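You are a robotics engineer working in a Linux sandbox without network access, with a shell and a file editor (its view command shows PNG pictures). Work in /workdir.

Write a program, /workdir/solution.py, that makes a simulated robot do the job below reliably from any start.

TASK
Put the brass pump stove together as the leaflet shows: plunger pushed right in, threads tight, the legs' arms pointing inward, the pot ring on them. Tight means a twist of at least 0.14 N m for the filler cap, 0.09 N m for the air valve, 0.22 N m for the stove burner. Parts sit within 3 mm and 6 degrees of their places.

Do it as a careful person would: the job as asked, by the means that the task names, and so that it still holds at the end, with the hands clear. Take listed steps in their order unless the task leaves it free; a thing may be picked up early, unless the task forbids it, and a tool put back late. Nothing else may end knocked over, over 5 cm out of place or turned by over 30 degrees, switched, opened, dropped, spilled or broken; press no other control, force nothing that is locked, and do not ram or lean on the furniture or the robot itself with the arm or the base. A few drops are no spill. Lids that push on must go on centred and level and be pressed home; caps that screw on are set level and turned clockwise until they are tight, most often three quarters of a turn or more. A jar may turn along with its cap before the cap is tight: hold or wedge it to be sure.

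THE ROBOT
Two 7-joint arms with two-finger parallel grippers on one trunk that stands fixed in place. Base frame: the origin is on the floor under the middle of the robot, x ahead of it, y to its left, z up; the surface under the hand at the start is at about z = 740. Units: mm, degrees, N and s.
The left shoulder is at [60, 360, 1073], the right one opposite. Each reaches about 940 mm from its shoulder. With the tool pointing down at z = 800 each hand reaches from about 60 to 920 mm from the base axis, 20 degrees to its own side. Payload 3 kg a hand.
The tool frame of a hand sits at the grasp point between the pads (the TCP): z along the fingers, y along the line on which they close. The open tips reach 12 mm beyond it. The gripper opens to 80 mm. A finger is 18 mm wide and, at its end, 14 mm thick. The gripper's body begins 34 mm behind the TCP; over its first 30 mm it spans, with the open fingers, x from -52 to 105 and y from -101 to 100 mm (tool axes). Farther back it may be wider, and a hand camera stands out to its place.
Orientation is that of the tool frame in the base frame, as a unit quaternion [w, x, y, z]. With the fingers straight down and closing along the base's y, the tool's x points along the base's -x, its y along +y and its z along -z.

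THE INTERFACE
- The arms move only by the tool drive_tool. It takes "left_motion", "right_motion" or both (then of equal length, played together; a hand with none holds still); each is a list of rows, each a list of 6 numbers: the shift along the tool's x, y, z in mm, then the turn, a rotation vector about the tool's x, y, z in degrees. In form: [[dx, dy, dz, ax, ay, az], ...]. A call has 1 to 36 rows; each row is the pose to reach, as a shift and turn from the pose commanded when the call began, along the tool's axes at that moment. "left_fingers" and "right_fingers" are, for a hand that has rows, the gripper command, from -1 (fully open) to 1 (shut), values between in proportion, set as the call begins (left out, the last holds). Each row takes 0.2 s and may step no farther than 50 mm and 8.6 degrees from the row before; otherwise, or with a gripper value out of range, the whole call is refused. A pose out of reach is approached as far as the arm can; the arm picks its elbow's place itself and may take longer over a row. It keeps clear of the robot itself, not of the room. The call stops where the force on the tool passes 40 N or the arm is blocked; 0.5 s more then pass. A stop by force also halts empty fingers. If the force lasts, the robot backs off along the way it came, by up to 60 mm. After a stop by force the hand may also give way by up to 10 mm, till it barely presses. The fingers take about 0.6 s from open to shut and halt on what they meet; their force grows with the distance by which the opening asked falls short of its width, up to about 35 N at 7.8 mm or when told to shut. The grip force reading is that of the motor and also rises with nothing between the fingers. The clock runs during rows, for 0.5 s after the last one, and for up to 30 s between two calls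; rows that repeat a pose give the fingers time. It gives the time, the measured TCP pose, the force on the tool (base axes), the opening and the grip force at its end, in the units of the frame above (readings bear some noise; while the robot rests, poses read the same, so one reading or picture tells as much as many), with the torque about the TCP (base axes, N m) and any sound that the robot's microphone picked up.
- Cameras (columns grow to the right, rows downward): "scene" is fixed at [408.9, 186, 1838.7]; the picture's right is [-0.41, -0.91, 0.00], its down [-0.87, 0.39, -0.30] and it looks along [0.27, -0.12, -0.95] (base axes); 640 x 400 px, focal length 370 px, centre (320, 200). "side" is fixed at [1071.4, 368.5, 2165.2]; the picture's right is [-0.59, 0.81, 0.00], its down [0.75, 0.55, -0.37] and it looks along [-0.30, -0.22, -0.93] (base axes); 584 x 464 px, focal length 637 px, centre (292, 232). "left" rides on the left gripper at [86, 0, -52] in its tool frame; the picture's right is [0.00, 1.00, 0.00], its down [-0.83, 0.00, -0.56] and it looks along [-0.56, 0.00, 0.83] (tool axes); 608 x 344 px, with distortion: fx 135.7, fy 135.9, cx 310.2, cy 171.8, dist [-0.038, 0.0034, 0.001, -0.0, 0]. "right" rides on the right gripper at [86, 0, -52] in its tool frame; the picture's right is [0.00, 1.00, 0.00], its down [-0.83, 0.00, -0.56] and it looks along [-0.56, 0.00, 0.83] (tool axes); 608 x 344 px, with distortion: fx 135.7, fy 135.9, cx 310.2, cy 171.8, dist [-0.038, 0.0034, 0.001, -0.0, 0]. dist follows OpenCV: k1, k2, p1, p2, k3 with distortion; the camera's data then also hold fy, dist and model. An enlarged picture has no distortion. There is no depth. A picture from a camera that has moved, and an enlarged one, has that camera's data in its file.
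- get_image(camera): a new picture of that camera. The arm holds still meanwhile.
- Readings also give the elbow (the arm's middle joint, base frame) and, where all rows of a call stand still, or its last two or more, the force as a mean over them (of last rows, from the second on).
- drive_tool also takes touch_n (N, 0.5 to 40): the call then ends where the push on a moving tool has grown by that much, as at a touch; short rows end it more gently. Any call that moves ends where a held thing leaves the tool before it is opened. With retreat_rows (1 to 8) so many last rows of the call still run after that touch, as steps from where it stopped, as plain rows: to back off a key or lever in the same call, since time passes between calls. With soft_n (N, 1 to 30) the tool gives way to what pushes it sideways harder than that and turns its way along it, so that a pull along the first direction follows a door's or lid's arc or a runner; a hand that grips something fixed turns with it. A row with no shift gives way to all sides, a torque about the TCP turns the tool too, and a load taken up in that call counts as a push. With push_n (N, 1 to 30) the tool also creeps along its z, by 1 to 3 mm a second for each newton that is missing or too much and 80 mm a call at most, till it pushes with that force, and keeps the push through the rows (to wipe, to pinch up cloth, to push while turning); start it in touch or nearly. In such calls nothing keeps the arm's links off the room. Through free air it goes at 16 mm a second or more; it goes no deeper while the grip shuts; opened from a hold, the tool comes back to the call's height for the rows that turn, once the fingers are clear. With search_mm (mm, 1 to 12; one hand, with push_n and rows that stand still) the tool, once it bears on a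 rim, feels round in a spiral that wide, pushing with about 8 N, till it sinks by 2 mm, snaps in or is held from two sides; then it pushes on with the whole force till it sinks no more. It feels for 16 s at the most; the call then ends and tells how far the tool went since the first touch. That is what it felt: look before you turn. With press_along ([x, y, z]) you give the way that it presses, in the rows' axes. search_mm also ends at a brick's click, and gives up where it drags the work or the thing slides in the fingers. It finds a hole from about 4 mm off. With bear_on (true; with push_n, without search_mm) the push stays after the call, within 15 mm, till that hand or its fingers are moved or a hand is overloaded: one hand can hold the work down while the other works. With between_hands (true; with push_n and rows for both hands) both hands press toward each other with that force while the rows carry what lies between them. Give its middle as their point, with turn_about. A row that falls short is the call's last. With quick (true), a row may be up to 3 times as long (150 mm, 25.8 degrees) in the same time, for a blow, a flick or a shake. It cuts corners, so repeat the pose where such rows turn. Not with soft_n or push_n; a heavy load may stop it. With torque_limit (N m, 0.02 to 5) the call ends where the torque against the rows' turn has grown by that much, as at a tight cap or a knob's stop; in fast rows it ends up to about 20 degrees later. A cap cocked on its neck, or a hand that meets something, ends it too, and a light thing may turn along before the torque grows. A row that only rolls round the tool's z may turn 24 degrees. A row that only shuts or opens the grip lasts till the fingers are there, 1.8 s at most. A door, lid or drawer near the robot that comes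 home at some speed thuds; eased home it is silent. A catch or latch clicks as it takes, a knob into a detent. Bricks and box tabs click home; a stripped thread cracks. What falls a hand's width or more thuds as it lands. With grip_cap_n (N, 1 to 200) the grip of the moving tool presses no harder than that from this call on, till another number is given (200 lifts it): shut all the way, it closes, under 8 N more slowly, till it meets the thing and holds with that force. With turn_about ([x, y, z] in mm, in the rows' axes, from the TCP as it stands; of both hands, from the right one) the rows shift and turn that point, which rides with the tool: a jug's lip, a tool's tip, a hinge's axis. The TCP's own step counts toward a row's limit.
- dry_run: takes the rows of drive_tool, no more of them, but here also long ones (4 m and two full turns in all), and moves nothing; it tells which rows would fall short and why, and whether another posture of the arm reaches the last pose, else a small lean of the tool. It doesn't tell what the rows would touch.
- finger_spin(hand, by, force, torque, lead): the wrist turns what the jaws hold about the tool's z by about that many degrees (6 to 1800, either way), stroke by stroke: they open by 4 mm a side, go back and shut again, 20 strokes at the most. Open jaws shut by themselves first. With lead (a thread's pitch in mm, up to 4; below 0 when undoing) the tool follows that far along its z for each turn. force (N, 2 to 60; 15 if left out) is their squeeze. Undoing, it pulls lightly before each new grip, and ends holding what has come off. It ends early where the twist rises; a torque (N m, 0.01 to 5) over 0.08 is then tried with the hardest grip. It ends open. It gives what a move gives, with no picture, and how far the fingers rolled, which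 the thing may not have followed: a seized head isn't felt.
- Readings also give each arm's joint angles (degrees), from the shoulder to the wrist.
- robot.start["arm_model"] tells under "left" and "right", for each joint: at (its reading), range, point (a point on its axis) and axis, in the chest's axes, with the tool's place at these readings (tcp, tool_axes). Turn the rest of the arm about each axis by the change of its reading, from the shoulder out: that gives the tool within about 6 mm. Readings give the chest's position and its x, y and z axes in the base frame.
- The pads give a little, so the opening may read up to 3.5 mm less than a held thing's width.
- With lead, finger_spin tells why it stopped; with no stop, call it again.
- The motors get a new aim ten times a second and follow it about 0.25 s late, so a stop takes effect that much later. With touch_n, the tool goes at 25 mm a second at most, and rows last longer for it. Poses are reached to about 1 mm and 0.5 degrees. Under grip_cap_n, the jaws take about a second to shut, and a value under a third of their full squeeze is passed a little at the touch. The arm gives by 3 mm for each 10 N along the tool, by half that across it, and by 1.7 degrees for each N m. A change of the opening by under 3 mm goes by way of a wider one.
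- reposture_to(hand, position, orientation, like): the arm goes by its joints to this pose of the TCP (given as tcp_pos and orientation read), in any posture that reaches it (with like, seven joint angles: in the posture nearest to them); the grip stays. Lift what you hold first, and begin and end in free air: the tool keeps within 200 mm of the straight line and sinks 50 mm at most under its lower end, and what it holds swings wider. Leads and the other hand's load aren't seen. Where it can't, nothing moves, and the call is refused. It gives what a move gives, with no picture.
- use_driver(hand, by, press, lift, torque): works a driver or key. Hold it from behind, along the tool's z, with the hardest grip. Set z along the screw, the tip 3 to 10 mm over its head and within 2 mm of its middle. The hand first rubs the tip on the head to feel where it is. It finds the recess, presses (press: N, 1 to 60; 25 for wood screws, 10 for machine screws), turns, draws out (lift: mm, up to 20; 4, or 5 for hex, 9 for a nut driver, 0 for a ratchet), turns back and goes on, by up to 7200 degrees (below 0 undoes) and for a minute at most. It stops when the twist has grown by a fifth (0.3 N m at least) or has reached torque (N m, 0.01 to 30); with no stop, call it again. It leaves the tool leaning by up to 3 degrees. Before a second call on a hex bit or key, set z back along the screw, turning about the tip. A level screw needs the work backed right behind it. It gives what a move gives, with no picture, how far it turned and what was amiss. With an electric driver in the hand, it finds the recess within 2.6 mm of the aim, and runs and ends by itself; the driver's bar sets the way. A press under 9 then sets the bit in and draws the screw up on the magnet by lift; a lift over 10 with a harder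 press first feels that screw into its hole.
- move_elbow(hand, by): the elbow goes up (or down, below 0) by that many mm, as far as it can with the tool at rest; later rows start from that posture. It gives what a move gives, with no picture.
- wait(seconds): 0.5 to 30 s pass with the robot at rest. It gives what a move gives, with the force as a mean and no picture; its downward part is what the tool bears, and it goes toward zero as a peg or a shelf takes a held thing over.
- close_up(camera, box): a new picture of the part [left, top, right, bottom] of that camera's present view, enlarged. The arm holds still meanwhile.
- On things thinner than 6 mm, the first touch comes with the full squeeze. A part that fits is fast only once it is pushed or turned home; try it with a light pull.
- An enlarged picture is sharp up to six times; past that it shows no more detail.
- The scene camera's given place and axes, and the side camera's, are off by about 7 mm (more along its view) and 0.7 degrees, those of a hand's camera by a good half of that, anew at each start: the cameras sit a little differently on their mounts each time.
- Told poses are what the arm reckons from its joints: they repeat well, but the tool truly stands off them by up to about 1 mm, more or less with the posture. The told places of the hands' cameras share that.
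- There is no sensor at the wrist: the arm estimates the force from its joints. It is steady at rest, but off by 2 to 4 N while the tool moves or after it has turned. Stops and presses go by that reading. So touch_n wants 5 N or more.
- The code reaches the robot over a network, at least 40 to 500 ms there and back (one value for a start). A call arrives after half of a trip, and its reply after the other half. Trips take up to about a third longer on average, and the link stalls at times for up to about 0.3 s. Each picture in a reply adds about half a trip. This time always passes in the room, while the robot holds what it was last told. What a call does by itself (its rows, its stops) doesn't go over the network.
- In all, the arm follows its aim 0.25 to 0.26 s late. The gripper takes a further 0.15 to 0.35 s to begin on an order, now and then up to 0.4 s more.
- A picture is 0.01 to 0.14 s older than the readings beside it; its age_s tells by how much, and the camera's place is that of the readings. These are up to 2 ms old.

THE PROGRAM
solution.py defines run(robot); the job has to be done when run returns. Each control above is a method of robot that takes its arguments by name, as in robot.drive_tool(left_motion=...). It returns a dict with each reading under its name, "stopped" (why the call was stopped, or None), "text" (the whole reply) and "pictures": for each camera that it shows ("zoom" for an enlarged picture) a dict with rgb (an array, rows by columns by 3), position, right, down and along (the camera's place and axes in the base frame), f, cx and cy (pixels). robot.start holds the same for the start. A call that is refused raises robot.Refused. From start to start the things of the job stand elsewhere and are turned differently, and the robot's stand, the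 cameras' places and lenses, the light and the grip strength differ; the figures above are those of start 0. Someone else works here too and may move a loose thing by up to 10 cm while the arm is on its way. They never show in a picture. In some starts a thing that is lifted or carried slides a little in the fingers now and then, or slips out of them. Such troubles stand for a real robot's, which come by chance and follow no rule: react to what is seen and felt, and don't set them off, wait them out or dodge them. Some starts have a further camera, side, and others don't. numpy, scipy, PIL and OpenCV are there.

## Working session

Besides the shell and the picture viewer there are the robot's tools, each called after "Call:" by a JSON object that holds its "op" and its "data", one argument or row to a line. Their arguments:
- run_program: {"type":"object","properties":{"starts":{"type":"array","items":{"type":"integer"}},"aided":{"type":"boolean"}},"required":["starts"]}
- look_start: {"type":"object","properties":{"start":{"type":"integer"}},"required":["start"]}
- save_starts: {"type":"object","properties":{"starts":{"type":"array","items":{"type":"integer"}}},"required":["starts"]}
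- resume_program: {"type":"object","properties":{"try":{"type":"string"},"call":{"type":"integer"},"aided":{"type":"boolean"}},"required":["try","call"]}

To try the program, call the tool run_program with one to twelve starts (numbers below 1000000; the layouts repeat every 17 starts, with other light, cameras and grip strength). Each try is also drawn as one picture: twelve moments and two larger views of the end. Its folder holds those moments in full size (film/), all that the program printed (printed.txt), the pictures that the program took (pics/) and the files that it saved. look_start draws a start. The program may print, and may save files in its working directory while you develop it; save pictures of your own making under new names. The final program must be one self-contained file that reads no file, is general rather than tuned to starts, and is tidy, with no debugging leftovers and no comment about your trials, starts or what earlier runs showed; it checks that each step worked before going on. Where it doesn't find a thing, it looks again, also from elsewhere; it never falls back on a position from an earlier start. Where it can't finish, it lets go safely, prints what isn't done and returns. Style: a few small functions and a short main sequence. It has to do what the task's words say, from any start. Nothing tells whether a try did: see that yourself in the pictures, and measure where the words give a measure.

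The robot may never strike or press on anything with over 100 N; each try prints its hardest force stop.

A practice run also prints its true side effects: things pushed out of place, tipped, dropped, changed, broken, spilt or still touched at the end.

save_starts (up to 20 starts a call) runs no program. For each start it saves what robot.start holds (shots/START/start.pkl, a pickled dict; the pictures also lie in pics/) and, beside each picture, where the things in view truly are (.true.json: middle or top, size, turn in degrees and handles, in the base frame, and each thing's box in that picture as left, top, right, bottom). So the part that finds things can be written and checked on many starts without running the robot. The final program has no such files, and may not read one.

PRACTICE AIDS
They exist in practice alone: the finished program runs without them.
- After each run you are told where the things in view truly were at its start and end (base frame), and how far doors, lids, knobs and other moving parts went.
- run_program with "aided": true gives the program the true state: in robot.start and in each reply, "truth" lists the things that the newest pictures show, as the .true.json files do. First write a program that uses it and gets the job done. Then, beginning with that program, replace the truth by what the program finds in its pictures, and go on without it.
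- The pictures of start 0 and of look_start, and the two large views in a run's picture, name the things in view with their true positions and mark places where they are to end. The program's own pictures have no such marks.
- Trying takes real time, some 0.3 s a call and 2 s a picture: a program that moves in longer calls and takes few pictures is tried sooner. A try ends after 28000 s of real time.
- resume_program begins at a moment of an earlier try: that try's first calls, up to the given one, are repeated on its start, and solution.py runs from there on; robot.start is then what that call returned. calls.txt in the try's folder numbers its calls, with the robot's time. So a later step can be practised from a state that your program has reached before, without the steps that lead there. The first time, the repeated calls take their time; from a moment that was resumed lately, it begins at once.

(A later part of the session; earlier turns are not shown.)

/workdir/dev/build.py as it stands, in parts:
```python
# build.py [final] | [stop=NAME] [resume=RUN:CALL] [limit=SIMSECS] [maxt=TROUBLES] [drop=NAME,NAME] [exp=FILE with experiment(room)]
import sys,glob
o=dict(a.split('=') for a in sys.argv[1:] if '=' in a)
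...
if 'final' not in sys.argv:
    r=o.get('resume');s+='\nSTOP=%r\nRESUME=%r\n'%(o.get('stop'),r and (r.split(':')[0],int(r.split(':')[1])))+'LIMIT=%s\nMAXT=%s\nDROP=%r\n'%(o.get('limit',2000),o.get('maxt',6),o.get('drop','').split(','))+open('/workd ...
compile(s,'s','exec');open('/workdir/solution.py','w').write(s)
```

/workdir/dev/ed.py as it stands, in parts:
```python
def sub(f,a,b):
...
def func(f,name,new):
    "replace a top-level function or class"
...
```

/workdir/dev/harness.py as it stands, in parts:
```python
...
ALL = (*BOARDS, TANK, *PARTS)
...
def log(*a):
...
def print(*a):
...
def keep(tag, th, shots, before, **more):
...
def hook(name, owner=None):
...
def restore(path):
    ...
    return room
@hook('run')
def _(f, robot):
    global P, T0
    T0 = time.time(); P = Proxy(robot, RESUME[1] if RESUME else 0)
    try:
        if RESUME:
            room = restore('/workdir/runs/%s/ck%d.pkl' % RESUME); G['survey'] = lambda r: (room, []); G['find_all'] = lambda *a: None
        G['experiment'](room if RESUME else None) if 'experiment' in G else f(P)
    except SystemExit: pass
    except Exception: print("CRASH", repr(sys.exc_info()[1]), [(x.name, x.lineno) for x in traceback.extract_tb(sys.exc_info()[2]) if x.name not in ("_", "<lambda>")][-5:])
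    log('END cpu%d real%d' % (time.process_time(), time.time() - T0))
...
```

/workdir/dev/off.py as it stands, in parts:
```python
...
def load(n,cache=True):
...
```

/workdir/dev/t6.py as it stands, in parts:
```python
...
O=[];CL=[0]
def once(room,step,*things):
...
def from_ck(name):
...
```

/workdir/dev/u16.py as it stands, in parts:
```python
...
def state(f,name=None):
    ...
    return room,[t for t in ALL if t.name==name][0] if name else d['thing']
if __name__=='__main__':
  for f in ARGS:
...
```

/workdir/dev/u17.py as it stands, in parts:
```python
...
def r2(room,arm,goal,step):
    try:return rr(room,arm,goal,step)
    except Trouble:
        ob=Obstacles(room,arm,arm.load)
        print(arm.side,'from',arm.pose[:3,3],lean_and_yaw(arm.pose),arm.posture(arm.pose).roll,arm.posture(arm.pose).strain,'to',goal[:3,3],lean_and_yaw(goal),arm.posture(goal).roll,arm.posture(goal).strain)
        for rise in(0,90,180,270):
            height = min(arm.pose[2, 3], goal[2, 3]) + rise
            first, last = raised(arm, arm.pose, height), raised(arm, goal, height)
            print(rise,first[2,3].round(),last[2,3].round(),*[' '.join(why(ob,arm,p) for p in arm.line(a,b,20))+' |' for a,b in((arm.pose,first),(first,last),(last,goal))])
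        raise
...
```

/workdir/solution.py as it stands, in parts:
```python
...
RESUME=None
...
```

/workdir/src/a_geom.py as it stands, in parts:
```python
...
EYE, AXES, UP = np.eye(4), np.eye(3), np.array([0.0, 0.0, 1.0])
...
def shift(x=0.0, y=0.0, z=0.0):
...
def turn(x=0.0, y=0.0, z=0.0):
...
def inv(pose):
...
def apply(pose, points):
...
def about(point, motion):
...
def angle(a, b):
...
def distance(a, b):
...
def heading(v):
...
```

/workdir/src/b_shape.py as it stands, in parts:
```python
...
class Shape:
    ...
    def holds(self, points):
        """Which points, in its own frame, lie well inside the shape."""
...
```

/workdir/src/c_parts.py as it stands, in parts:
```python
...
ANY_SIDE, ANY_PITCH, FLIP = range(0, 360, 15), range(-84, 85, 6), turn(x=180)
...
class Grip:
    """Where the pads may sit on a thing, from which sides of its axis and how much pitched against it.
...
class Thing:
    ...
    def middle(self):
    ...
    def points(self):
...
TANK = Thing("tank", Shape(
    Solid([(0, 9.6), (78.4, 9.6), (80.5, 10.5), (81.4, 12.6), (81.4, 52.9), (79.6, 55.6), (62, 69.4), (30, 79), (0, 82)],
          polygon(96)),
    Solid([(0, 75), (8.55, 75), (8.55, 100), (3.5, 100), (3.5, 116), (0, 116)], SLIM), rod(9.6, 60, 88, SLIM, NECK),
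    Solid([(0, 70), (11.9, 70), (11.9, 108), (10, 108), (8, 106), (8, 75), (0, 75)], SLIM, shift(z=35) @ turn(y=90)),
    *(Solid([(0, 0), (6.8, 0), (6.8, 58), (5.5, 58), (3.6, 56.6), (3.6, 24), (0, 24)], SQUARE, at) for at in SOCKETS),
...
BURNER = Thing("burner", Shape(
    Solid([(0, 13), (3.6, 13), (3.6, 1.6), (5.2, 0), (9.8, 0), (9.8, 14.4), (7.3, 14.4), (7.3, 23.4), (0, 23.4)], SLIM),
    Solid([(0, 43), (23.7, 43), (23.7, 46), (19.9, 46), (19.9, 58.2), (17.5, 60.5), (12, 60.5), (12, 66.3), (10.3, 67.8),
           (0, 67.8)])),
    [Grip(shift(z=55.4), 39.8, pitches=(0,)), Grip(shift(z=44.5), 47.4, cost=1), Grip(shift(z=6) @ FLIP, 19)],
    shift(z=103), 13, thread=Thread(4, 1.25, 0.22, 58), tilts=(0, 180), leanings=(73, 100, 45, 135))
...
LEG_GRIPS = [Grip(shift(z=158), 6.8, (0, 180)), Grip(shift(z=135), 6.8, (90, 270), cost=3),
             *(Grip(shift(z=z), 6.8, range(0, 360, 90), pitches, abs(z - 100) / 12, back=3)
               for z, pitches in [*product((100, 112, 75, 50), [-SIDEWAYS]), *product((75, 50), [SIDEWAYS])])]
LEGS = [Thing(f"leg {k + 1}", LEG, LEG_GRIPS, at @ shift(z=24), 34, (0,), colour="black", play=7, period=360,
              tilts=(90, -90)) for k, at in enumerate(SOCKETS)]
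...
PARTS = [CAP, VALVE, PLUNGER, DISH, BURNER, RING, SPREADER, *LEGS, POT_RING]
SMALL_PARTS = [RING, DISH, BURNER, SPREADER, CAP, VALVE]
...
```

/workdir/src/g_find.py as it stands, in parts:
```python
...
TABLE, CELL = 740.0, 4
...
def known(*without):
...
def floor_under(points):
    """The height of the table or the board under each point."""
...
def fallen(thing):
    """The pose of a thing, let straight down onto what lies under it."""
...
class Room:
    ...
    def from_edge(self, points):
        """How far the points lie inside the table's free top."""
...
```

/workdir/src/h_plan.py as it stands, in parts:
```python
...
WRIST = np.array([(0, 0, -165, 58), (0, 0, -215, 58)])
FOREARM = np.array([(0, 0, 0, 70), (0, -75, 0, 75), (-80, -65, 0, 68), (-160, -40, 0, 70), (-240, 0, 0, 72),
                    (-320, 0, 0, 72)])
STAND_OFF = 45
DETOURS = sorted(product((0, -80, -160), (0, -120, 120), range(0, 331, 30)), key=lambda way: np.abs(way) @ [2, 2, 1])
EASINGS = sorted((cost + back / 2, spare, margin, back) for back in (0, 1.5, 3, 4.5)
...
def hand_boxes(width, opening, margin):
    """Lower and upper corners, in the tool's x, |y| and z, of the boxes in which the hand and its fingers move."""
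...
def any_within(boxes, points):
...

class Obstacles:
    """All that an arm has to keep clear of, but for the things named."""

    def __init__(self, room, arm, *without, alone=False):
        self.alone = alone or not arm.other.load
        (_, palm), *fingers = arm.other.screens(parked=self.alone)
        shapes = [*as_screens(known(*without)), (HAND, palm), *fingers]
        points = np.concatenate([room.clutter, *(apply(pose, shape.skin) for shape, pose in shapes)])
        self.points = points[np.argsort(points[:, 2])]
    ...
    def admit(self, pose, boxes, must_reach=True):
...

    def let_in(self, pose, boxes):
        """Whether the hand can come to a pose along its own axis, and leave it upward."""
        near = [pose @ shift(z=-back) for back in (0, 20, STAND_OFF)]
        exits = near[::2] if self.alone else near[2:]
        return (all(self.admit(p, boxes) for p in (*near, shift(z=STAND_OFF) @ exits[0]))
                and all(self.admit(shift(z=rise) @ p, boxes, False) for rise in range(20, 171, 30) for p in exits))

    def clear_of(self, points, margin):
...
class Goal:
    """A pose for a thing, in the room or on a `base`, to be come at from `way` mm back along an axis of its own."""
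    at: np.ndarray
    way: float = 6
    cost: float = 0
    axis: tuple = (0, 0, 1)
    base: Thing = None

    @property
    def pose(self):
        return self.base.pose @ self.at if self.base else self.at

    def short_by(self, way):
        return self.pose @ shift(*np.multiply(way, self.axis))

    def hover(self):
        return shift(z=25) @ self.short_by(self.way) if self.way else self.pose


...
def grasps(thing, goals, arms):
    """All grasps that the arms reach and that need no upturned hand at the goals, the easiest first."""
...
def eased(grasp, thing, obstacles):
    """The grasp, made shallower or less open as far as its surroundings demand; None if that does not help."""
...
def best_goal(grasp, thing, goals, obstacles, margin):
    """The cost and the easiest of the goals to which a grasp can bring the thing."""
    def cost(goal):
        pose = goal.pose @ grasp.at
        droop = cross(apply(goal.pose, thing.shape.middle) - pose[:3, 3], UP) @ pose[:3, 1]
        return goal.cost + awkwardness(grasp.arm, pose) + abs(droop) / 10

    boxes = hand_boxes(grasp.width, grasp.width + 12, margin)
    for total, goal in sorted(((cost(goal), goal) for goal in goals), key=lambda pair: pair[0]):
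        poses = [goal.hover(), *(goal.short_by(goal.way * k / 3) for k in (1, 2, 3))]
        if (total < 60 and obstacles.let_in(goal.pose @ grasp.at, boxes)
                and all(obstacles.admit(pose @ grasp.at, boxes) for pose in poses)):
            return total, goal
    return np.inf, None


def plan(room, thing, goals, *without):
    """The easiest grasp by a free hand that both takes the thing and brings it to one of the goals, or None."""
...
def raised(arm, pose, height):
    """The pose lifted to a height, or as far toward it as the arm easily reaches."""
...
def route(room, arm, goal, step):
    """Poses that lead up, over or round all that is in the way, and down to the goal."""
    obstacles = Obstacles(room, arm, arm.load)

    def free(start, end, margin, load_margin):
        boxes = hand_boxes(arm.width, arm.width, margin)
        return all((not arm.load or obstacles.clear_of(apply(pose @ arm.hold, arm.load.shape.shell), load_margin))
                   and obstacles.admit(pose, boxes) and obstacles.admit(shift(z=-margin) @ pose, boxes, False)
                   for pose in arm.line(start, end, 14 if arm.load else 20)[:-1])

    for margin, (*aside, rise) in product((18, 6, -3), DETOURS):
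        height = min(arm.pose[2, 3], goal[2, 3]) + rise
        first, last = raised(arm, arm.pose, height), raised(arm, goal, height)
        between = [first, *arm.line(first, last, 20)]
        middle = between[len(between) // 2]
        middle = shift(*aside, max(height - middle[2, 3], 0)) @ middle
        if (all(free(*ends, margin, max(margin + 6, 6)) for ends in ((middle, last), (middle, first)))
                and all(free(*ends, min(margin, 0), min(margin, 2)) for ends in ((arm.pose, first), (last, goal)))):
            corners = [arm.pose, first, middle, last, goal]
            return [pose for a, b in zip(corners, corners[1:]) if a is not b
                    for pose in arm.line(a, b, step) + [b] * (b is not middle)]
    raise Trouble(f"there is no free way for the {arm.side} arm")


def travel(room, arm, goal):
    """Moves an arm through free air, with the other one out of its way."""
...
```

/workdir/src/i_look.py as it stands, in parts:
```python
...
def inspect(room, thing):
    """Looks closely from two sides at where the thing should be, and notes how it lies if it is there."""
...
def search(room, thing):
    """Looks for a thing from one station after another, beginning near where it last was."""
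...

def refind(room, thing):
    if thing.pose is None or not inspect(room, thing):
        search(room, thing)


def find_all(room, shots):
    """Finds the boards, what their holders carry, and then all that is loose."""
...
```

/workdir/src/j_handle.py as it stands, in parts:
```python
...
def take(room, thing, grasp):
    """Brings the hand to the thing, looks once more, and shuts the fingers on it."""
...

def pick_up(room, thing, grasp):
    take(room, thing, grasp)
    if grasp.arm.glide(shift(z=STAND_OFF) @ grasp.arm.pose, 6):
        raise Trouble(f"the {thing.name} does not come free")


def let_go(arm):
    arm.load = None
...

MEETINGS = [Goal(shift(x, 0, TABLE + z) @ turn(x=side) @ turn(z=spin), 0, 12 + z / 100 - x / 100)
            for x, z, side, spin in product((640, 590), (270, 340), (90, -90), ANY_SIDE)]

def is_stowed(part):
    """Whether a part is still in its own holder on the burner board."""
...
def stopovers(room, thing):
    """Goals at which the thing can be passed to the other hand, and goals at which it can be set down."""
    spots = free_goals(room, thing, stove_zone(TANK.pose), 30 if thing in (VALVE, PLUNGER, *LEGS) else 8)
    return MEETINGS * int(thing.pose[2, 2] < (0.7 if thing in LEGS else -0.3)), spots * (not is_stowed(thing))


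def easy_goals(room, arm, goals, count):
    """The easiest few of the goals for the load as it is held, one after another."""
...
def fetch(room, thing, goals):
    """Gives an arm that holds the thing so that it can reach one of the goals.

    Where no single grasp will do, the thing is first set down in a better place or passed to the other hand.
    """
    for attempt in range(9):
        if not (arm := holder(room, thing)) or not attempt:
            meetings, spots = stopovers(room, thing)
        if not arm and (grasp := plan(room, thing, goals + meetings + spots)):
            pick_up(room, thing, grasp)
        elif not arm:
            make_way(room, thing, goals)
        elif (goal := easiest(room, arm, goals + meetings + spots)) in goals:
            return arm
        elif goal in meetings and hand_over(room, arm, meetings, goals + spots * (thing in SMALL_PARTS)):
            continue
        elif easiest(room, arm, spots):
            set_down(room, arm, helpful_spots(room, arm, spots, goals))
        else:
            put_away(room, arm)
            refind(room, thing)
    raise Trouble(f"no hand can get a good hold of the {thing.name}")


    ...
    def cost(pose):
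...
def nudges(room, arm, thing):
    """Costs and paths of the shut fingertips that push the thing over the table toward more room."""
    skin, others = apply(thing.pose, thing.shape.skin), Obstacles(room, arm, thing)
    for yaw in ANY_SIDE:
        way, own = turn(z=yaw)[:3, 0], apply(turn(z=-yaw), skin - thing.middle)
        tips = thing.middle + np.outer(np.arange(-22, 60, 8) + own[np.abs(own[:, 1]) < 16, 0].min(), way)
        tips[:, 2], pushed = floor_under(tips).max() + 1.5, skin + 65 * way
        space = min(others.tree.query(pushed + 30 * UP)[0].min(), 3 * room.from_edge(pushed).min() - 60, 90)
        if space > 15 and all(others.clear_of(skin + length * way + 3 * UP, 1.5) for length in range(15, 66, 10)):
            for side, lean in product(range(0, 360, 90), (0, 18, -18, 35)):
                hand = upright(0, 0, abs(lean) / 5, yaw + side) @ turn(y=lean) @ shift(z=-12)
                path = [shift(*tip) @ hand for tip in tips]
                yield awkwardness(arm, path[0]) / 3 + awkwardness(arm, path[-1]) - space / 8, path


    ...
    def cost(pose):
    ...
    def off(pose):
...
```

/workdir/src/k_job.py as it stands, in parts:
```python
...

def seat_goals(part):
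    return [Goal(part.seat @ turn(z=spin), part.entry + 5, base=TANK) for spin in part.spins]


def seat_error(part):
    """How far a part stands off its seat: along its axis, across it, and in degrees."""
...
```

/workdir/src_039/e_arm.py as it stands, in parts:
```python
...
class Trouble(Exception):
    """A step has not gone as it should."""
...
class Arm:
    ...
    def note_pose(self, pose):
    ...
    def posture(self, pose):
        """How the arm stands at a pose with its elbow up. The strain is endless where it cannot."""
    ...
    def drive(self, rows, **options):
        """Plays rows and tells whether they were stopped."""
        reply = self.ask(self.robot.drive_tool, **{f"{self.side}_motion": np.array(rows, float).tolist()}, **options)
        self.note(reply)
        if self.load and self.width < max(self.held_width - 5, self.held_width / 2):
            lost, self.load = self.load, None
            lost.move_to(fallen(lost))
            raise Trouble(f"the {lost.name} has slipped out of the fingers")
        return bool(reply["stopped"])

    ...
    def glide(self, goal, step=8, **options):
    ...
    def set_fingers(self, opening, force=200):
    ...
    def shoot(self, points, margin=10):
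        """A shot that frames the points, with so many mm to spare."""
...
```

View /workdir/v/a.png

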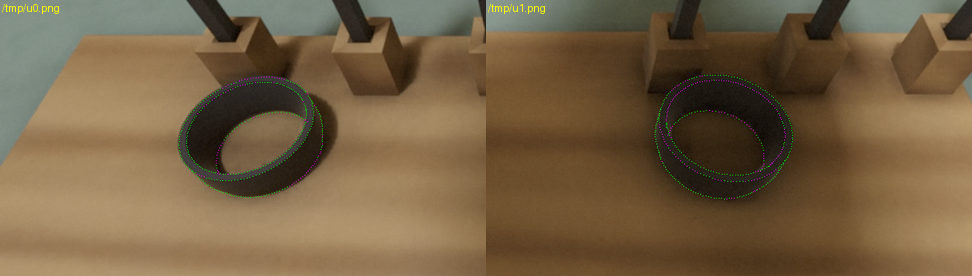

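```bash
cd /workdir/runs; for d in 02[5-9]_* 03[0-8]_* 040_*; do [ -f $d/log.txt ] && grep -B2 -E "has moved|not where it was|slipped" $d/log.txt | grep -E "sight |slipped" | sed -E "s/ +/ /g; s/^#[0-9]+ /$d /; s/\] \[.*ERR/] ERR/; s/ tilt.*//; s/!! Trouble: the//; s/out of the fingers//; s/sight//" ; done | cut -c1-110 | head -70; ls -d 02[5-9]_* 03[0-8]_* 040_* | wc -l
```

```text
027_start0 728s  burner sh 0.04/0.04 d [0. 0. 0.] ERR[ 23.1 118.1 13.9]
027_start16 620s  burner has slipped .
027_start16 1243s  pot ring sh 0.37/0.47 d [3.4 3.3 0. ] ERR[ 0.7 -0.4 0. ]
028_start12 216s  burner sh 0.02/0.04 d [0. 0. 0.] ERR[37.3 43.2 -0.1]
028_start12 314s  spirit dish has slipped .
028_start12 788s  pump plunger sh 0.60/0.60 d [ 0.6 -0.7 0. ] ERR[ 0. -0.7 0. ]
028_start12 796s  pump plunger has slipped .
028_start12 1349s  tank sh 0.56/0.56 d [ 0.1 -0.6 0. ] ERR[-0.5 -1. 0. ]
028_start4 353s  tank sh 0.66/0.66 d [ 0. -0.1 0. ] ERR[ 0.2 -0.1 0. ]
028_start7 3791s  tank sh 0.66/0.66 d [-0.6 0.5 0. ] ERR[-0.2 0.8 0. ]
028_start7 3801s  leg 2 has slipped .
029_start7 346s  tank has slipped .
029_start7 380s  tank has slipped .
029_start7 408s  filler cap sh 0.07/0.10 d [0. 0. 0.] ERR[65.4 49.7 5.7]
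031_start7 403s  tank sh 0.61/0.61 d [-0.3 -0. 0. ] ERR[ 0.9 -0. 0. ]
031_start7 415s X [(6, -6.9, 0.0), (12, -8.4, 0.0), 'the tank has slipped ']
031_start7 439s  tank sh 0.60/0.60 d [-0. -0.1 0. ] ERR[1.1 0.1 0. ]
031_start7 450s X [(6, -8.0, 0.0), (12, -7.2, 0.0), 'the tank has slipped ']
031_start7 475s  tank sh 0.58/0.58 d [-0.3 0. 0. ] ERR[1. 0.1 0. ]
031_start7 484s X [(6, -9.9, 0.0), 'the tank has slipped ']
031_start7 525s X [(6, -9.5, 0.0), (12, -16.5, 14.0), (24, -16.9, 20.0), (36, -15.2, 8.0), 'the tank has slipp
032_start7 426s !! CRASH Trouble('the tank has slipped ') [('experiment', 1773), ('follow', 582), ('drive', 57
033_start7 178s  burner sh 0.03/0.07 d [0. 0. 0.] ERR[ 4.6 35.2 13.9]
033_start7 328s  flame spreader sh 0.04/0.06 d [0. 0. 0.] ERR[ 12.7 -21.3 0.5]
033_start9 189s  spirit dish has slipped .
034_start12 340s  spirit dish has slipped .
034_start7 330s  filler cap sh 0.05/0.10 d [0. 0. 0.] ERR[65.4 6.6 5.7]
034_start9 632s  tank sh 0.24/0.54 d [-2.4 11.8 0. ] ERR[-0.2 2.8 0. ]
034_start9 666s  pump plunger sh 0.17/0.51 d [-2.6 6.1 0. ] ERR[-0.8 4.5 -1.9]
034_start9 704s  spirit dish sh 0.05/0.05 d [0. 0. 0.] ERR[-93.4 1.3 -0. ]
035_start28 887s  flame spreader has slipped .
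035_start32 229s  filler cap sh 0.05/0.07 d [0. 0. 0.] ERR[-52.7 -30.5 0. ]
038_start18 208s  filler cap has slipped .
038_start18 423s  air valve has slipped .
038_start20 320s  filler cap has slipped .
038_start25 189s  burner has slipped .
038_start25 332s  filler cap has slipped .
038_start25 508s  air valve has slipped .
038_start27 191s  filler cap has slipped .
040_start52 341s  air valve has slipped .
040_start54 429s  air valve has slipped .
040_start57 277s  air valve has slipped .
040_start57 1014s  flame ring sh 0.17/0.61 d [0.1 6.7 0. ] ERR[ 0.8 0.8 -0. ]
040_start57 1065s  flame spreader sh 0.08/0.64 d [-2.3 7.7 0. ] ERR[1.6 0.7 0.5]
040_start57 1123s  leg 1 has slipped .
040_start57 1170s  burner board sh 0.16/0.44 d [0.3 7.3 0. ] ERR[1.4 0.5 0. ]
040_start58 423s  air valve has slipped .
040_start59 414s  air valve has slipped .
040_start59 817s  flame ring sh 0.06/0.05 d [0. 0. 0.] ERR[-63.5 37.8 -0. ]
040_start59 1199s  leg 1 has slipped .
040_start61 299s  air valve has slipped .
040_start61 574s  tank sh 0.47/0.47 d [-2. 2.3 0. ] ERR[1.6 0.7 0. ]
040_start61 1055s  flame ring has slipped .
040_start61 1112s  flame spreader sh 0.74/0.74 d [ 0.4 -0. 0. ] ERR[1.1 0.1 0.5]
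040_start61 1119s  flame spreader has slipped .
040_start61 1179s  leg 1 has slipped .
040_start61 1513s  leg 3 has slipped .
040_start61 1790s  pot ring has slipped .
44
```

```bash
cd /workdir; cp -r src src_040; cd dev; cat ed.py; python - <<'EOF'
from ed import *
sub('h','''STAND_OFF = 45
''','''STAND_OFF, WAYS_OUT = 45, [(0, 0, 1), (-0.6, 0, 1)]
''')
sub('h','''    def let_in(self, pose, boxes):
        """Whether the hand can come to a pose along its own axis, and leave it upward."""
        near = [pose @ shift(z=-back) for back in (0, 20, STAND_OFF)]
        exits = near[::2] if self.alone else near[2:]
        return (all(self.admit(p, boxes) for p in (*near, shift(z=STAND_OFF) @ exits[0]))
                and all(self.admit(shift(z=rise) @ p, boxes, False) for rise in range(20, 171, 30) for p in exits))
''','''    def way_out(self, pose, boxes, reach=0):
        """The way on which the hand can rise from a pose, straight or out from under something; else None."""
        return next((way for way in WAYS_OUT if all(self.admit(risen(pose, way, rise), boxes, rise <= reach)
                                                    for rise in range(15, 166, 30))), None)

    def let_in(self, pose, boxes):
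        """Whether the hand can come to a pose along its own axis, and leave it upward."""
        near = [pose @ shift(z=-back) for back in (0, 20, STAND_OFF)]
        return (all(self.admit(p, boxes) for p in near) and self.way_out(near[2], boxes)
                and self.way_out(pose if self.alone else near[2], boxes, STAND_OFF))
''')
sub('h','''class Obstacles:''','''def risen(pose, way, rise):
    return shift(*np.multiply(way or UP, rise)) @ pose


class Obstacles:''')
func('h','raised','''def raised(arm, pose, way, height):
    """The pose lifted to a height, or as far toward it as the arm easily reaches."""
    poses = (risen(pose, way, rise) for rise in np.arange(height - pose[2, 3], 1, -15))
    return next((lifted for lifted in poses if arm.posture(lifted).strain < max(arm.posture(pose).strain, 0.8)), pose)
''')
sub('h','''    obstacles = Obstacles(room, arm, arm.load)

''','''    obstacles = Obstacles(room, arm, arm.load)
    exits = [(pose, obstacles.way_out(pose, hand_boxes(arm.width, arm.width, 1))) for pose in (arm.pose, goal)]

''')
sub('h','''raised(arm, arm.pose, height), raised(arm, goal, height)''','''(raised(arm, pose, way, height) for pose, way in exits)''')
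func('j','pick_up','''def pick_up(room, thing, grasp):
    take(room, thing, grasp)
    arm = grasp.arm
    way = Obstacles(room, arm, thing).way_out(arm.pose, hand_boxes(arm.width, arm.width, 1))
    if arm.glide(risen(arm.pose, way, STAND_OFF), 6):
        raise Trouble(f"the {thing.name} does not come free")
''')
sub('j','''MEETINGS * int(thing.pose[2, 2] < (0.7 if thing in LEGS else -0.3))''','''MEETINGS * int(thing in SMALL_PARTS and thing.pose[2, 2] < -0.3)''')
sub('j','''goals + spots * (thing in SMALL_PARTS))''','''goals + spots)''')
func('k','seat_goals','''def seat_goals(part):
    """The poses on the seat. A leg that has fallen may first be stood there askew, to be taken again from above."""
    askew = (90, 180, 270) * (part in LEGS and not is_stowed(part))
    return [Goal(part.seat @ turn(z=spin), part.entry + 5, 10 * (spin in askew), base=TANK) for spin in (*part.spins, *askew)]
''')
sub('j','''        if space > 15 and all(others''','''        low_enough = tips[0, 2] < skin[:, 2].max() - 4
        if space > 15 and low_enough and all(others''')
func('i','refind','''def refind(room, thing):
    with suppress(Trouble):
        if thing.pose is not None and inspect(room, thing):
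            return
    search(room, thing)
''')
EOF
export OMP_NUM_THREADS=1; (python u16.py 040_start57/s0657.pkl 040_start59/s0587.pkl 040_start61/s0823.pkl & python u16.py 040_start59/s0481.pkl 040_start52/s0244.pkl; wait)
```

```text
def sub(f,a,b):
    f='/workdir/src/'+[x for x in __import__('os').listdir('/workdir/src') if x.startswith(f)][0]
    s=open(f).read();assert s.count(a)==1,(f,s.count(a),a);open(f,'w').write(s.replace(a,b))
def func(f,name,new):
    "replace a top-level function or class"
    import re
    f='/workdir/src/'+[x for x in __import__('os').listdir('/workdir/src') if x.startswith(f)][0]
    s=open(f).read();m=re.search(r'^(def|class) '+name+r'\b.*?(?=\n\n\n|\Z)',s,re.S|re.M);assert m,name
    open(f,'w').write((s[:m.start()]+new.strip('\n')+s[m.end():]).replace('\n\n\n\n\n\n','\n\n\n'))
040_start57/s0657.pkl leg 1 cpu1 1:R^11>^78 TROUBLE the leg 1 sits 0.0 mm and 180 degrees off its place
040_start59/s0587.pkl leg 1 cpu61 boar:R (745,-219) 1:R^4!>^11 1:R^5>^5 1:R^5>^5 1:R^5>^5 TROUBLE no hand can get a good hold of the leg 1
040_start59/s0481.pkl flame ring cpu105 nudge- TROUBLE no hand can get at the flame ring
040_start61/s0823.pkl leg 3 cpu64 boar:R (746,-214) 3:R^7 3:R^6>^5 3:R^5>^5 3:R^5>^5 TROUBLE no hand can get a good hold of the leg 3
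040_start52/s0244.pkl air valve cpu87 nudge[744. 244.] nudge[806. 208.] valv:L>(754,236,90) valv:L>(768,222,180) valv:L>(781,236,-90) valv:L TROUBLE no hand can get a good hold of the air valve
```

```bash
cd /workdir/dev; cat > u18.py <<'EOF'
# why no grasp/goal: u18.py RUN/sNNNN.pkl
import sys;A=sys.argv[1:]
from u16 import *
from collections import Counter
def why1(ob,pose,boxes,reach=True):
    p=ob.arm.posture(pose)
    if reach and np.isinf(p.strain):return 'reach'
    if ob.admit(pose,boxes,reach):return ''
    corners = apply(pose, [(x, sign * high[1], z) for low, high in boxes for x, sign, z in product((low[0], high[0]), (1, -1), (low[2], high[2]))])
    if corners[:,2].min()<=TABLE:return 'table%d'%(corners[:,2].argmin()//8)
    for k in range(len(boxes)):
        if any_within(boxes[k:k+1],apply(inv(pose),ob.points[ob.points[:,2]>TABLE+3])):return 'box%d'%k
    return 'ball%s'%np.flatnonzero(ob.tree.query(np.r_[apply(pose, WRIST[:, :3]), apply(p.forearm, FOREARM[:, :3])])[0]<=np.r_[WRIST[:, 3], FOREARM[:, 3]])
def why(ob,pose,boxes):
    for b in(0,20,45):
        if w:=why1(ob,pose@shift(z=-b),boxes):return f'{w}@{b}'
    for t,p in(('p',pose),('s',pose@shift(z=-45))):
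        if not ob.way_out(p,boxes,45*(t=='p')):return t+'out '+str([next((r,w) for r in range(15,166,30) if (w:=why1(ob,risen(p,way,r),boxes,r<=45*(t=='p')))) for way in WAYS_OUT])
    return 'ok'
def report(room,th,goals):
    print(th.name,th.middle,th.pose[:3,2],'tank',TANK.pose[:2,3],heading(TANK.pose[:3,0]))
    now={a:Obstacles(room,a,th) for a in room.arms};C=Counter();D=Counter()
    for g in grasps(th,goals,room.arms):
        e=eased(g,th,now[g.arm]);ln=round(angle((th.pose@g.at)[:3,2],-UP)/12)*12
        C[g.arm.side[0],ln,'ok' if e else why(now[g.arm],th.pose@g.at@shift(z=-4.5),hand_boxes(g.width,g.width+8,1.5))]+=1
        if e:
            for q in goals[::max(1,len(goals)//12)]:D[g.arm.side[0],round(angle((q.pose@e.at)[:3,2],-UP)/12)*12,why(now[g.arm],q.pose@e.at,hand_boxes(g.width,g.width+12,3))]+=1
    for X in C,D:print('; '.join('%s%d %s:%d'%(*k,v) for k,v in sorted(X.items())))
if __name__=='__main__':
  for f in A:
    room,th=state(f);report(room,th,seat_goals(th))
EOF
export OMP_NUM_THREADS=1; (python u18.py 040_start59/s0587.pkl 040_start61/s0823.pkl >/tmp/a & python u18.py 040_start59/s0481.pkl; wait; cat /tmp/a)
```

```text
flame ring [ 808.9  -245.34  760.95] [-0.  0.  1.] tank [691.82  13.04] -110.61505034267148
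r0 box0@0:16; r0 box1@0:6; r0 box3@0:12; r0 box4@0:6; r12 box0@0:32; r12 box1@0:7; r12 box3@0:16; r12 box4@0:10; r24 ball[0]@0:1; r24 box0@0:24; r24 box1@0:5; r24 box2@0:2; r24 box3@0:6; r24 box4@0:7; r24 box5@0:1; r24 box6@0:2; r24 box7@0:1; r24 pout [(45, 'box4'), (45, 'box5')]:1; r36 box0@0:14; r36 box1@0:4; r36 box2@0:2; r36 box7@0:2; r36 table7@0:6; r48 box0@0:8; r48 box1@0:4; r48 table7@0:6; r60 box0@0:3; r60 box1@0:2; r60 table5@0:7; r60 table7@0:6; r72 table5@0:14; r72 table7@0:6; r84 table5@0:8; r84 table7@0:4; r96 table7@0:2

leg 1 [ 755.7  -145.57  768.36] [-0.93  0.35  0.14] tank [691.83  13.22] -110.57958732984984
l12 box3@0:5; l12 ok:1; l24 box3@0:6; l84 table3@0:10; r0 box3@0:2; r0 ok:14; r12 box3@0:5; r12 box4@20:2; r12 ok:18; r24 box3@0:3; r24 ok:1; r84 table3@0:18; r96 table4@0:1
l60 reach@0:2; l72 reach@0:2; r60 reach@0:10; r72 box3@0:1; r72 reach@0:37; r84 box1@0:2; r84 box3@0:3; r84 reach@0:51; r96 box1@0:1; r96 box3@0:2; r96 reach@0:25
leg 3 [ 669.78 -231.97  755.79] [-0.86  0.51 -0.  ] tank [674.52  -5.38] -90.33539518246607
l12 box0@0:5; l24 box0@0:8; l36 box0@0:3; l84 table3@0:5; l96 table4@0:3; r12 box0@0:18; r12 ok:6; r84 reach@0:1; r84 table3@0:30; r84 table4@0:4; r96 table4@0:6
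r84 box0@0:3; r84 reach@0:7; r84 table7@0:2; r96 box0@0:3; r96 reach@0:8; r96 table7@0:1
```

```bash
cd /workdir/runs; for d in 027_start16 028_start12 028_start7 033_start9 034_start12 035_start28 038_start25 040_start61; do grep -E "slipped" $d/log.txt | grep -vE "^#(2|3|4|5)[0-9][0-9] .*(valve|cap)|leg [13]|pot" | while read l; do n=$(echo $l | cut -d' ' -f1 | tr -d '#'); echo "$d $l" | cut -c1-70; grep -E "^#($((n-3))|$((n-2))|$((n-1))|$n) " $d/log.txt | grep -E "stop|width|SOUND" | cut -c1-100; grep -E "^($((n-2))|$((n-1))|$n) " $d/trace.txt 2>/dev/null | sed -E 's/ +/ /g; s/\[ /[/g' | awk -F'] ' '{print "    " $1 "] " $4 "]"}'; done; done
```

```text
027_start16 #317 620s !! Trouble: the burner has slipped out of the fi
#314 613s    width 39.3
#317 620s    stop stopped in row 12 (right hand): the held thing left the tool; the commanded
    315 drive_tool [571 350 1121] [669 -416 856]
    316 move_elbow [571 350 1121] [668 -416 856]
    317 drive_tool [571 350 1121] [656 -516 830]
028_start12 #132 314s !! Trouble: the spirit dish has slipped out of t
#130 308s    width 47.1
#132 314s    stop stopped in row 8 (right hand): the held thing left the tool; the commanded 
    130 drive_tool [570 350 1121] [638 -41 753]
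    131 drive_tool [570 350 1121] [638 -41 798]
    132 drive_tool [570 349 1122] [643 -64 905]
028_start12 #377 796s !! Trouble: the pump plunger has slipped out of 
#376 794s    width 20.5
    375 drive_tool [570 350 1121] [650 -344 781]
    376 drive_tool [570 350 1121] [650 -344 781]
    377 drive_tool [570 350 1121] [650 -344 827]
028_start7 #2465 3801s !! Trouble: the leg 2 has slipped out of the fi
#2465 3801s    stop stopped in row 25 (right hand): the held thing left the tool; the commanded
    2464 drive_tool [571 350 1121] [655 47 966]
    2465 drive_tool [571 350 1121] [654 48 930]
033_start9 #94 189s !! Trouble: the spirit dish has slipped out of the
#92 180s    width 47.0
#94 189s    stop stopped in row 24 (left hand): the held thing left the tool; the commanded 
    92 drive_tool [630 -37 752] [571 -351 1120]
    93 drive_tool [629 -37 797] [571 -351 1120]
    94 drive_tool [770 444 784] [571 -351 1120]
034_start12 #127 340s !! Trouble: the spirit dish has slipped out of t
#124 328s    width 47.1
#127 340s    stop stopped in row 14 (left hand): the held thing left the tool; the commanded 
    125 drive_tool [639 -40 801] [569 -351 1120]
    126 move_elbow [639 -40 801] [569 -351 1120]
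    127 drive_tool [669 227 817] [569 -350 1120]
035_start28 #517 887s !! Trouble: the flame spreader has slipped out o
#515 880s    width 31.0
#517 887s    stop stopped in row 19 (right hand): the held thing left the tool; the commanded
#517 887s    SOUND heard: thud
    515 drive_tool [569 348 1122] [925 -228 758]
    516 drive_tool [569 348 1122] [925 -228 802]
    517 drive_tool [569 348 1122] [843 -166 913]
038_start25 #100 189s !! Trouble: the burner has slipped out of the fi
    98 drive_tool [571 350 1121] [710 -181 889]
    99 drive_tool [571 350 1121] [710 -180 889]
    100 drive_tool [571 350 1121] [710 -181 889]
038_start25 #172 332s !! Trouble: the filler cap has slipped out of th
#170 329s    SOUND heard: thud
    170 drive_tool [654 195 867] [571 -349 1121]
    171 drive_tool [653 195 867] [571 -349 1121]
    172 drive_tool [653 195 867] [571 -349 1121]
040_start61 #576 1055s !! Trouble: the flame ring has slipped out of t
#575 1053s    width 54.1
#576 1055s    stop stopped in row 8 (right hand): the held thing left the tool; the commanded 
    574 drive_tool [571 351 1119] [731 -276 768]
    575 drive_tool [571 351 1119] [731 -276 768]
    576 drive_tool [571 351 1119] [731 -276 802]
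040_start61 #609 1119s !! Trouble: the flame spreader has slipped out 
#608 1117s    width 30.7
    607 drive_tool [571 351 1119] [593 -334 757]
    608 drive_tool [571 351 1119] [593 -334 757]
    609 drive_tool [571 351 1119] [593 -333 802]
```

```bash
cd /workdir/dev; python - <<'EOF'
s=open('harness.py').read()
s=s.replace("""room = restore('/workdir/runs/%s/ck%d.pkl' % RESUME);""","""room = restore_at(*RESUME);""")
s=s.replace("""@hook('run')""","""def restore_at(run, n):
    import glob, re
    last = lambda t: max((k, f) for f in glob.glob('/workdir/runs/%s/%s[0-9]*.pkl' % (run, t)) if (k := int(re.findall(r'\\d+', f)[-1])) <= n)
    (k, f), (j, g) = last('ck'), last('s'); room = restore(f)
    if j > k:
        for t, p in zip(ALL, pickle.load(open(g, 'rb'))['poses']): t.pose = p
    return room
@hook('run')""")
open('harness.py','w').write(s)
EOF
cat > x4.py <<'EOF'
def experiment(room):
    leg = [l for l in LEGS if l.pose[2, 2] < .7][0]
    leg.grips = [Grip(shift(z=133), 6.8, range(0, 360, 90), back=3)]
    for a in room.arms: travel(room, a, a.home)
    refind(room, leg)
    g = plan(room, leg, [Goal(shift(z=140) @ leg.pose, 0)]); arm = g.arm
    pick_up(room, leg, g); arm.glide(shift(z=100) @ arm.pose)
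    def look(tag):
        sh = arm.shoot(np.r_[leg.points, leg.points - 100 * UP]); keep('x', leg, [sh], leg.pose, tool=arm.pose, hold=arm.hold)
        t = min([t for t in P.truth if t['name'] == 'stove leg'], key=lambda t: distance(t['centre'], arm.pose[:3, 3]))
        log('X', tag, arm.width, P.last[arm.side + '_finger_force'], t['tilt'], apply(inv(arm.pose), t['centre']))
    look('lifted')
    for f in (12, 8, 5, 3, 2):
        arm.set_fingers(0, f); arm.drive(np.zeros((4, 6))); look(f)
    arm.set_fingers(0); look('firm')
EOF
cd ..; python dev/build.py resume=040_start57:657 exp=dev/x4.py
```

```text
(no output)
```

Call:
{"op": "resume_program", "data": {
  "try": "040_start57",
  "call": 657,
  "aided": true
}}

```text
start 57: the program ran to its end; ended at 1280 s after 31 calls; force stops 0; side effects: ps leg0 on the floor; picture: runs/041_start57/film.png
truly, at the start (base frame, mm): brass stove tank middle [815.0, 9.0, 798.0], turned -138.0 degrees; pump plunger middle [651.0, -327.0, 773.0], turned 178.0 degrees; spirit dish middle [673.0, 205.0, 758.0], turned -90.0 degrees; flame ring middle [731.0, -324.0, 761.0], turned -92.0 degrees; flame spreader middle [698.0, -428.0, 760.0], turned 115.0 degrees; stove leg middle [826.0, -307.0, 838.0], turned -2.0 degrees; stove leg middle [824.0, -367.0, 838.0], turned -2.0 degrees; stove leg middle [822.0, -427.0, 838.0], turned -2.0 degrees; pot ring middle [810.0, 280.0, 768.0], turned -90.0 degrees; filler cap middle [646.0, 119.0, 751.0], turned -104.0 degrees; air valve middle [600.0, 223.0, 754.0], turned -157.0 degrees; stove burner middle [586.0, -20.0, 774.0], turned 0.0 degrees; burner board middle [746.0, -325.0, 761.0], turned -92.0 degrees; grate board middle [765.0, 280.0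, 752.0], turned -90.0 degrees
truly, at the end (base frame, mm): brass stove tank middle [661.0, -110.0, 798.0], turned -86.0 degrees; pump plunger middle [667.0, -188.0, 775.0], turned -176.0 degrees; spirit dish middle [661.0, -105.0, 846.0], turned -116.0 degrees; flame ring middle [661.0, -104.0, 898.0], turned -73.0 degrees; flame spreader middle [660.0, -104.0, 911.0], turned 133.0 degrees; stove leg middle [355.0, -292.0, 198.0], turned -2.0 degrees; stove leg middle [822.0, -423.0, 838.0], turned -3.0 degrees; stove leg middle [818.0, -483.0, 838.0], turned -3.0 degrees; pot ring middle [810.0, 280.0, 768.0], turned -90.0 degrees; filler cap middle [610.0, -80.0, 830.0], turned -40.0 degrees; air valve middle [610.0, -80.0, 847.0], turned 125.0 degrees; stove burner middle [661.0, -105.0, 877.0], turned -34.0 degrees; burner board middle [745.0, -379.0, 761.0], turned -93.0 degrees; grate board middle [765.0, 280.0, 752.0], turned -90.0 degrees
CRASH Trouble('the leg 1 has slipped out of the fingers') [('experiment', 2078), ('set_fingers', 625), ('drive', 602)]
```

```bash
cd /workdir; python dev/lg.py '041*' -a | cut -c1-200; python mont.py v/a.png 3 .6 runs/041_start57/v06[7-9]*.jpg
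```

```text
== 041_start57
  #664 inspect leg 1 True sh 0.75/0.69/0.69 [729.1 -280 756.3] tilt90 yaw-58 d2 ERR[1. 0.8 2.8] tilt 90/90 yaw-0.5
  #664 take leg 1 right [6. -2.9 31.4] at [0 11. 134.2] open23 cost18.5
  #667 sight leg 1 sh 0.46/0.55 d [-2.8 -1.3 0] [0 0 0.1] ERR[-1.9 -0.5 2.8] tilt 90/90 yaw-0.3
  #669 width 6.5
  #672 X lifted 6.5 20.8 90 [-47.3 23. 18.6]
  #675 X 12 6.5 12.5 90 [-48.1 22.5 19.1]
  #678 X 8 6.8 8.1 90 [-47.4 23. 18.8]
  #681 X 5 6.8 6.0 89 [-47.4 23.1 18.5]
  #684 X 3 6.8 4.1 89 [-47.3 23. 18.8]
  #687 X 2 6.8 1.9 7 [13.6 22. 71.2]
  #688 stop stopped in row 1 (right hand): the held thing left the tool; the commanded
  #688 !! CRASH Trouble('the leg 1 has slipped out of the fingers') [('experiment', 2078), ('set_fingers', 625), ('drive', 602)]
#688 1279s END CPU6 REAL47
```

View /workdir/v/a.png

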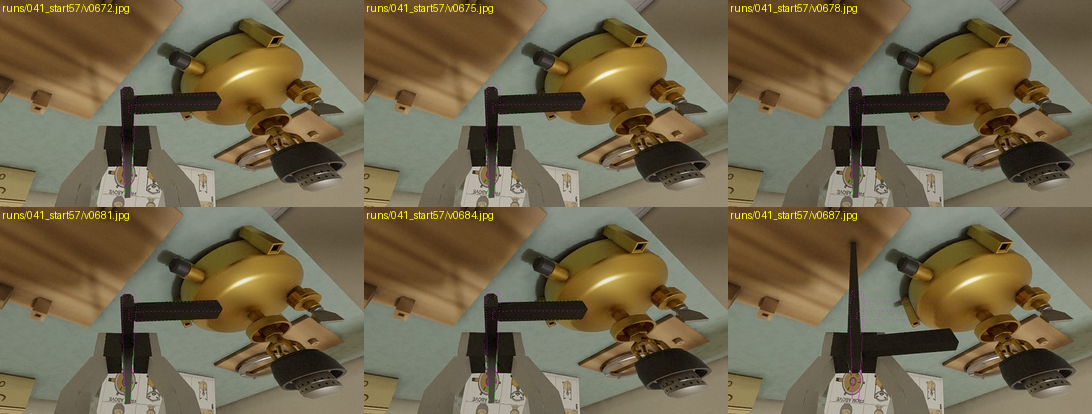

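```bash
cd /workdir/dev; python - <<'EOF'
from ed import *
func('k','seat_goals','''def seat_goals(part):
    return [Goal(part.seat @ turn(z=spin), part.entry + 5, base=TANK) for spin in part.spins]
''')
sub('j','''MEETINGS * int(thing in SMALL_PARTS and thing.pose[2, 2] < -0.3)''','''MEETINGS * int(thing.pose[2, 2] < (0.7 if thing in LEGS else -0.3))''')
sub('j','''meetings, goals + spots)''','''meetings, goals + spots * (thing in SMALL_PARTS))''')
sub('j','''MEETINGS = [Goal(shift(x, 0, TABLE + z) @ turn(x=side) @ turn(z=spin), 0, 12 + z / 100 - x / 100)
            for x, z, side, spin in product((640, 590), (270, 340), (90, -90), ANY_SIDE)]''',
'''MEETINGS = [Goal(shift(x, 0, TABLE + z) @ turn(z=sign * yaw) @ turn(x=sign * 90) @ turn(z=spin), 0,
                 12 + (z - x + 2 * yaw) / 100, sides=(sign,))
            for x, z, yaw, sign, spin in product((640, 590), (270, 340), (0, 25), (1, -1), ANY_SIDE)]''')
sub('h','''    base: Thing = None
''','''    base: Thing = None
    sides: tuple = (1, -1)
''')
sub('h','''    for total, goal in sorted(((cost(goal), goal) for goal in goals), key=lambda pair: pair[0]):''','''    priced = [(cost(goal), goal) for goal in goals if grasp.arm.sign in goal.sides]
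    for total, goal in sorted(priced, key=lambda pair: pair[0]):''')
EOF
cat > mc.py <<'EOF'
# offline Monte Carlo: mc.py MODE SEEDS(a-b or list)   MODE: leg | valve | plunger | cap | burner | move
import sys;A=sys.argv[1:]
from t6 import *
import re
CK=[]
for f in sorted(glob.glob('/workdir/runs/03[45]_*/log.txt'))+sorted(glob.glob('/workdir/runs/040_start5[79]/log.txt')):
    for l in open(f):
        if (m:=re.match(r'#(\d+) \d+s STEP fit_part (.*) cpu',l)):CK.append((f.split('/')[3]+':'+m[1],m[2]))
def case(mode,seed):
    R=np.random.default_rng(seed)
    names={'leg':['leg 1','leg 2','leg 3'],'move':['filler cap','air valve','spirit dish','burner','flame ring','flame spreader','pot ring']}.get(mode) or [t.name for t in PARTS if mode in t.name]
    c=[c for c in CK if c[1] in names];ck,name=c[R.integers(len(c))];r,room=from_ck(ck);th=[t for t in ALL if t.name==name][0]
    for a in room.arms:a.pose=a.home
    for t in ALL:t.misses=()
    tree=cKDTree(np.concatenate([room.clutter]+[apply(t.pose,t.shape.skin) for t in known(th)]));P0=th.pose
    for k in range(3000):
        if mode=='move':a=R.uniform(0,360);P=about(apply(P0,th.shape.middle),turn(z=a)@shift(R.uniform(25,100))@turn(z=-a))@P0
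        else:
            s=R.uniform();p=s*apply(P0,th.shape.middle)+(1-s)*TANK.middle+R.normal(0,60,3)
            tl=[t for t in th.tilts+th.leanings[:th is BURNER] if t];P=shift(*p)@turn(z=R.uniform(0,360))@turn(x=tl[R.integers(len(tl))])@shift(*-th.shape.middle)
        th.pose=P;th.pose=fallen(th);pts=apply(th.pose,th.shape.skin)
        if np.ptp(floor_under(pts))==0 and room.from_edge(pts).min()>4 and tree.query(pts+4*UP)[0].min()>3 and not TANK.shape.holds(apply(inv(TANK.pose),pts+10*UP)).any():return ck,room,th
    return ck,None,th
def seeds(a):return [k for s in a for k in (range(int(s.split('-')[0]),int(s.split('-')[-1])+1))]
if __name__=='__main__':
  for seed in seeds(A[1:]):
    ck,room,th=case(A[0],seed)
    if not room:continue
    O.clear();t0=time.time();where='(%d,%d)'%tuple(th.middle[:2])
    for k in range(2):
        if ok:=once(room,fit_part,th):break
    print(A[0],seed,'OK' if ok else 'FAIL',ck[9:],where,'cpu%d'%(time.time()-t0),re.sub(r'\(\d+,-?\d+,-?\d+\)','*',' '.join(O).replace(' >','>').replace('> ',' ').replace('TROUBLE no hand can get at the','NOGRASP').replace('TROUBLE no hand can get a good hold of the','NOHOLD').replace('TROUBLE there is no free way for the','NOWAY'))[:150],flush=True)
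EOF
export OMP_NUM_THREADS=1; (timeout 550 python mc.py leg 0-7 > /tmp/a & timeout 550 python mc.py leg 8-15 > /tmp/b; wait; cat /tmp/a /tmp/b)
```

```text
leg 0 OK 32:523 (785,-182) cpu4 3:R^5>^5 3:L^89>
leg 1 FAIL 9:536 (680,-504) cpu48 nudge[ 750. -523.] nudge[ 822. -523.] nudge[ 894. -523.] nudge- NOGRASP leg 3 nudge- NOGRASP leg 3
leg 2 OK 32:507 (799,-208) cpu5 2:R^5!>^16 2:L^89>
leg 3 FAIL 32:507 (742,-151) cpu40 2:R^5 NOWAY right arm NOWAY right arm
leg 4 FAIL 31:470 (805,-12) cpu27 nudge- NOGRASP leg 2 nudge- NOGRASP leg 2
leg 5 FAIL 30:451 (799,-306) cpu52 3:R^11 NOWAY right arm NOWAY right arm
leg 6 FAIL 9:520 (741,-106) cpu88 nudge[811. -88.] nudge[873. -52.] nudge- NOGRASP leg 2 nudge- NOGRASP leg 2
leg 7 OK 59:560 (796,-99) cpu2 1:R! 1:L^89>^6
leg 8 OK 31:470 (823,-82) cpu21 tank:L 2:R^5>^5 2:L^89>
leg 9 OK 9:520 (758,-139) cpu2 2:R^5>^16 2:L^83>^24
leg 10 FAIL 32:491 (770,-149) cpu53 1:R NOWAY right arm NOWAY right arm
leg 11 FAIL 2:531 (821,-129) cpu36 tank:L 2:R^5 NOWAY right arm NOWAY right arm
leg 12 OK 30:417 (790,-287) cpu42 nudge[ 740. -338.] 1:R^5>^5 1:L^89>^11
leg 13 OK 57:602 (778,-259) cpu14 boar:R (716,-354) 1:R^17!>^23 1:L^85!>^18
leg 14 FAIL 2:531 (968,-232) cpu13 nudge- NOGRASP leg 2 nudge- NOGRASP leg 2
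leg 15 FAIL 57:686 (946,-401) cpu9 nudge- NOGRASP leg 2 nudge- NOGRASP leg 2
```

```bash
cd /workdir/dev; cat > u19.py <<'EOF'
import sys;B=sys.argv[1:]
from mc import *
from u18 import report
def ho(room,arm,meetings,goals):
    th,stood=arm.load,arm.pose;print('held',inv(arm.hold)[:3,3],inv(arm.hold)[:3,0])
    for m in easy_goals(room,arm,meetings,1):
        arm.note_pose(m.pose@inv(arm.hold));print(m.pose[:3,0]);ra=room.arms;room.arms=[arm.other];th.grips=th.grips[:2];report(room,th,goals);room.arms=ra;th.grips=LEG_GRIPS
    raise Trouble('x')
off.hand_over=ho
for s in seeds(B[1:]):
    ck,room,th=case(B[0],s);once(room,fit_part,th)
EOF
export OMP_NUM_THREADS=1; (python u19.py leg 3 5 > /tmp/a & python u19.py leg 10 11 > /tmp/b; wait; cat /tmp/a /tmp/b | cut -c1-420)
```

```text
held [ 0.   -9.55 76.  ] [0.   0.1  0.99]
[ 0.45 -0.21  0.87]
leg 2 [ 676.56   78.4  1010.  ] [0.42 0.91 0.  ] tank [673.4   31.44] -109.79356826468945
l60 box2@0:5; l72 box2@0:9; l84 box2@0:4; l96 box2@0:6

held [  0.   -10.86  77.31] [0.   0.21 0.98]
[ 0.23 -0.11  0.97]
leg 3 [ 676.56   78.4  1010.  ] [0.42 0.91 0.  ] tank [685.01 -43.09] -116.57872661304985
l12 box1@0:2; l24 box1@0:6; l36 box1@0:4; l48 box1@0:4; l60 box1@0:4; l72 box1@0:4; l72 box2@0:2; l84 box1@0:4; l84 box2@0:3; l96 box1@0:4

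held [ -0.    8.1 100. ] [ 0. -0. -1.]
[-1.  0. -0.]
leg 1 [ 640.    86.5 1010. ] [0. 1. 0.] tank [673.7   32.21] -109.77150954512372
l12 box2@0:3; l24 box2@0:5; l36 box2@0:3; l36 box3@0:1; l48 box3@0:4; l60 box3@0:1; l84 ok:2; l96 ok:9
l0 reach@0:2; l12 reach@0:4; l24 reach@0:3; l36 reach@0:2
held [ 0.   11.04 76.16] [-0.   -0.1   0.99]
[-0.45  0.21 -0.87]
leg 2 [ 676.56   78.4  1010.  ] [0.42 0.91 0.  ] tank [659.24  30.09] -72.10179747252361
l60 box2@0:5; l72 box2@0:7; l72 box3@0:2; l84 box2@0:4; l96 box2@0:6
```

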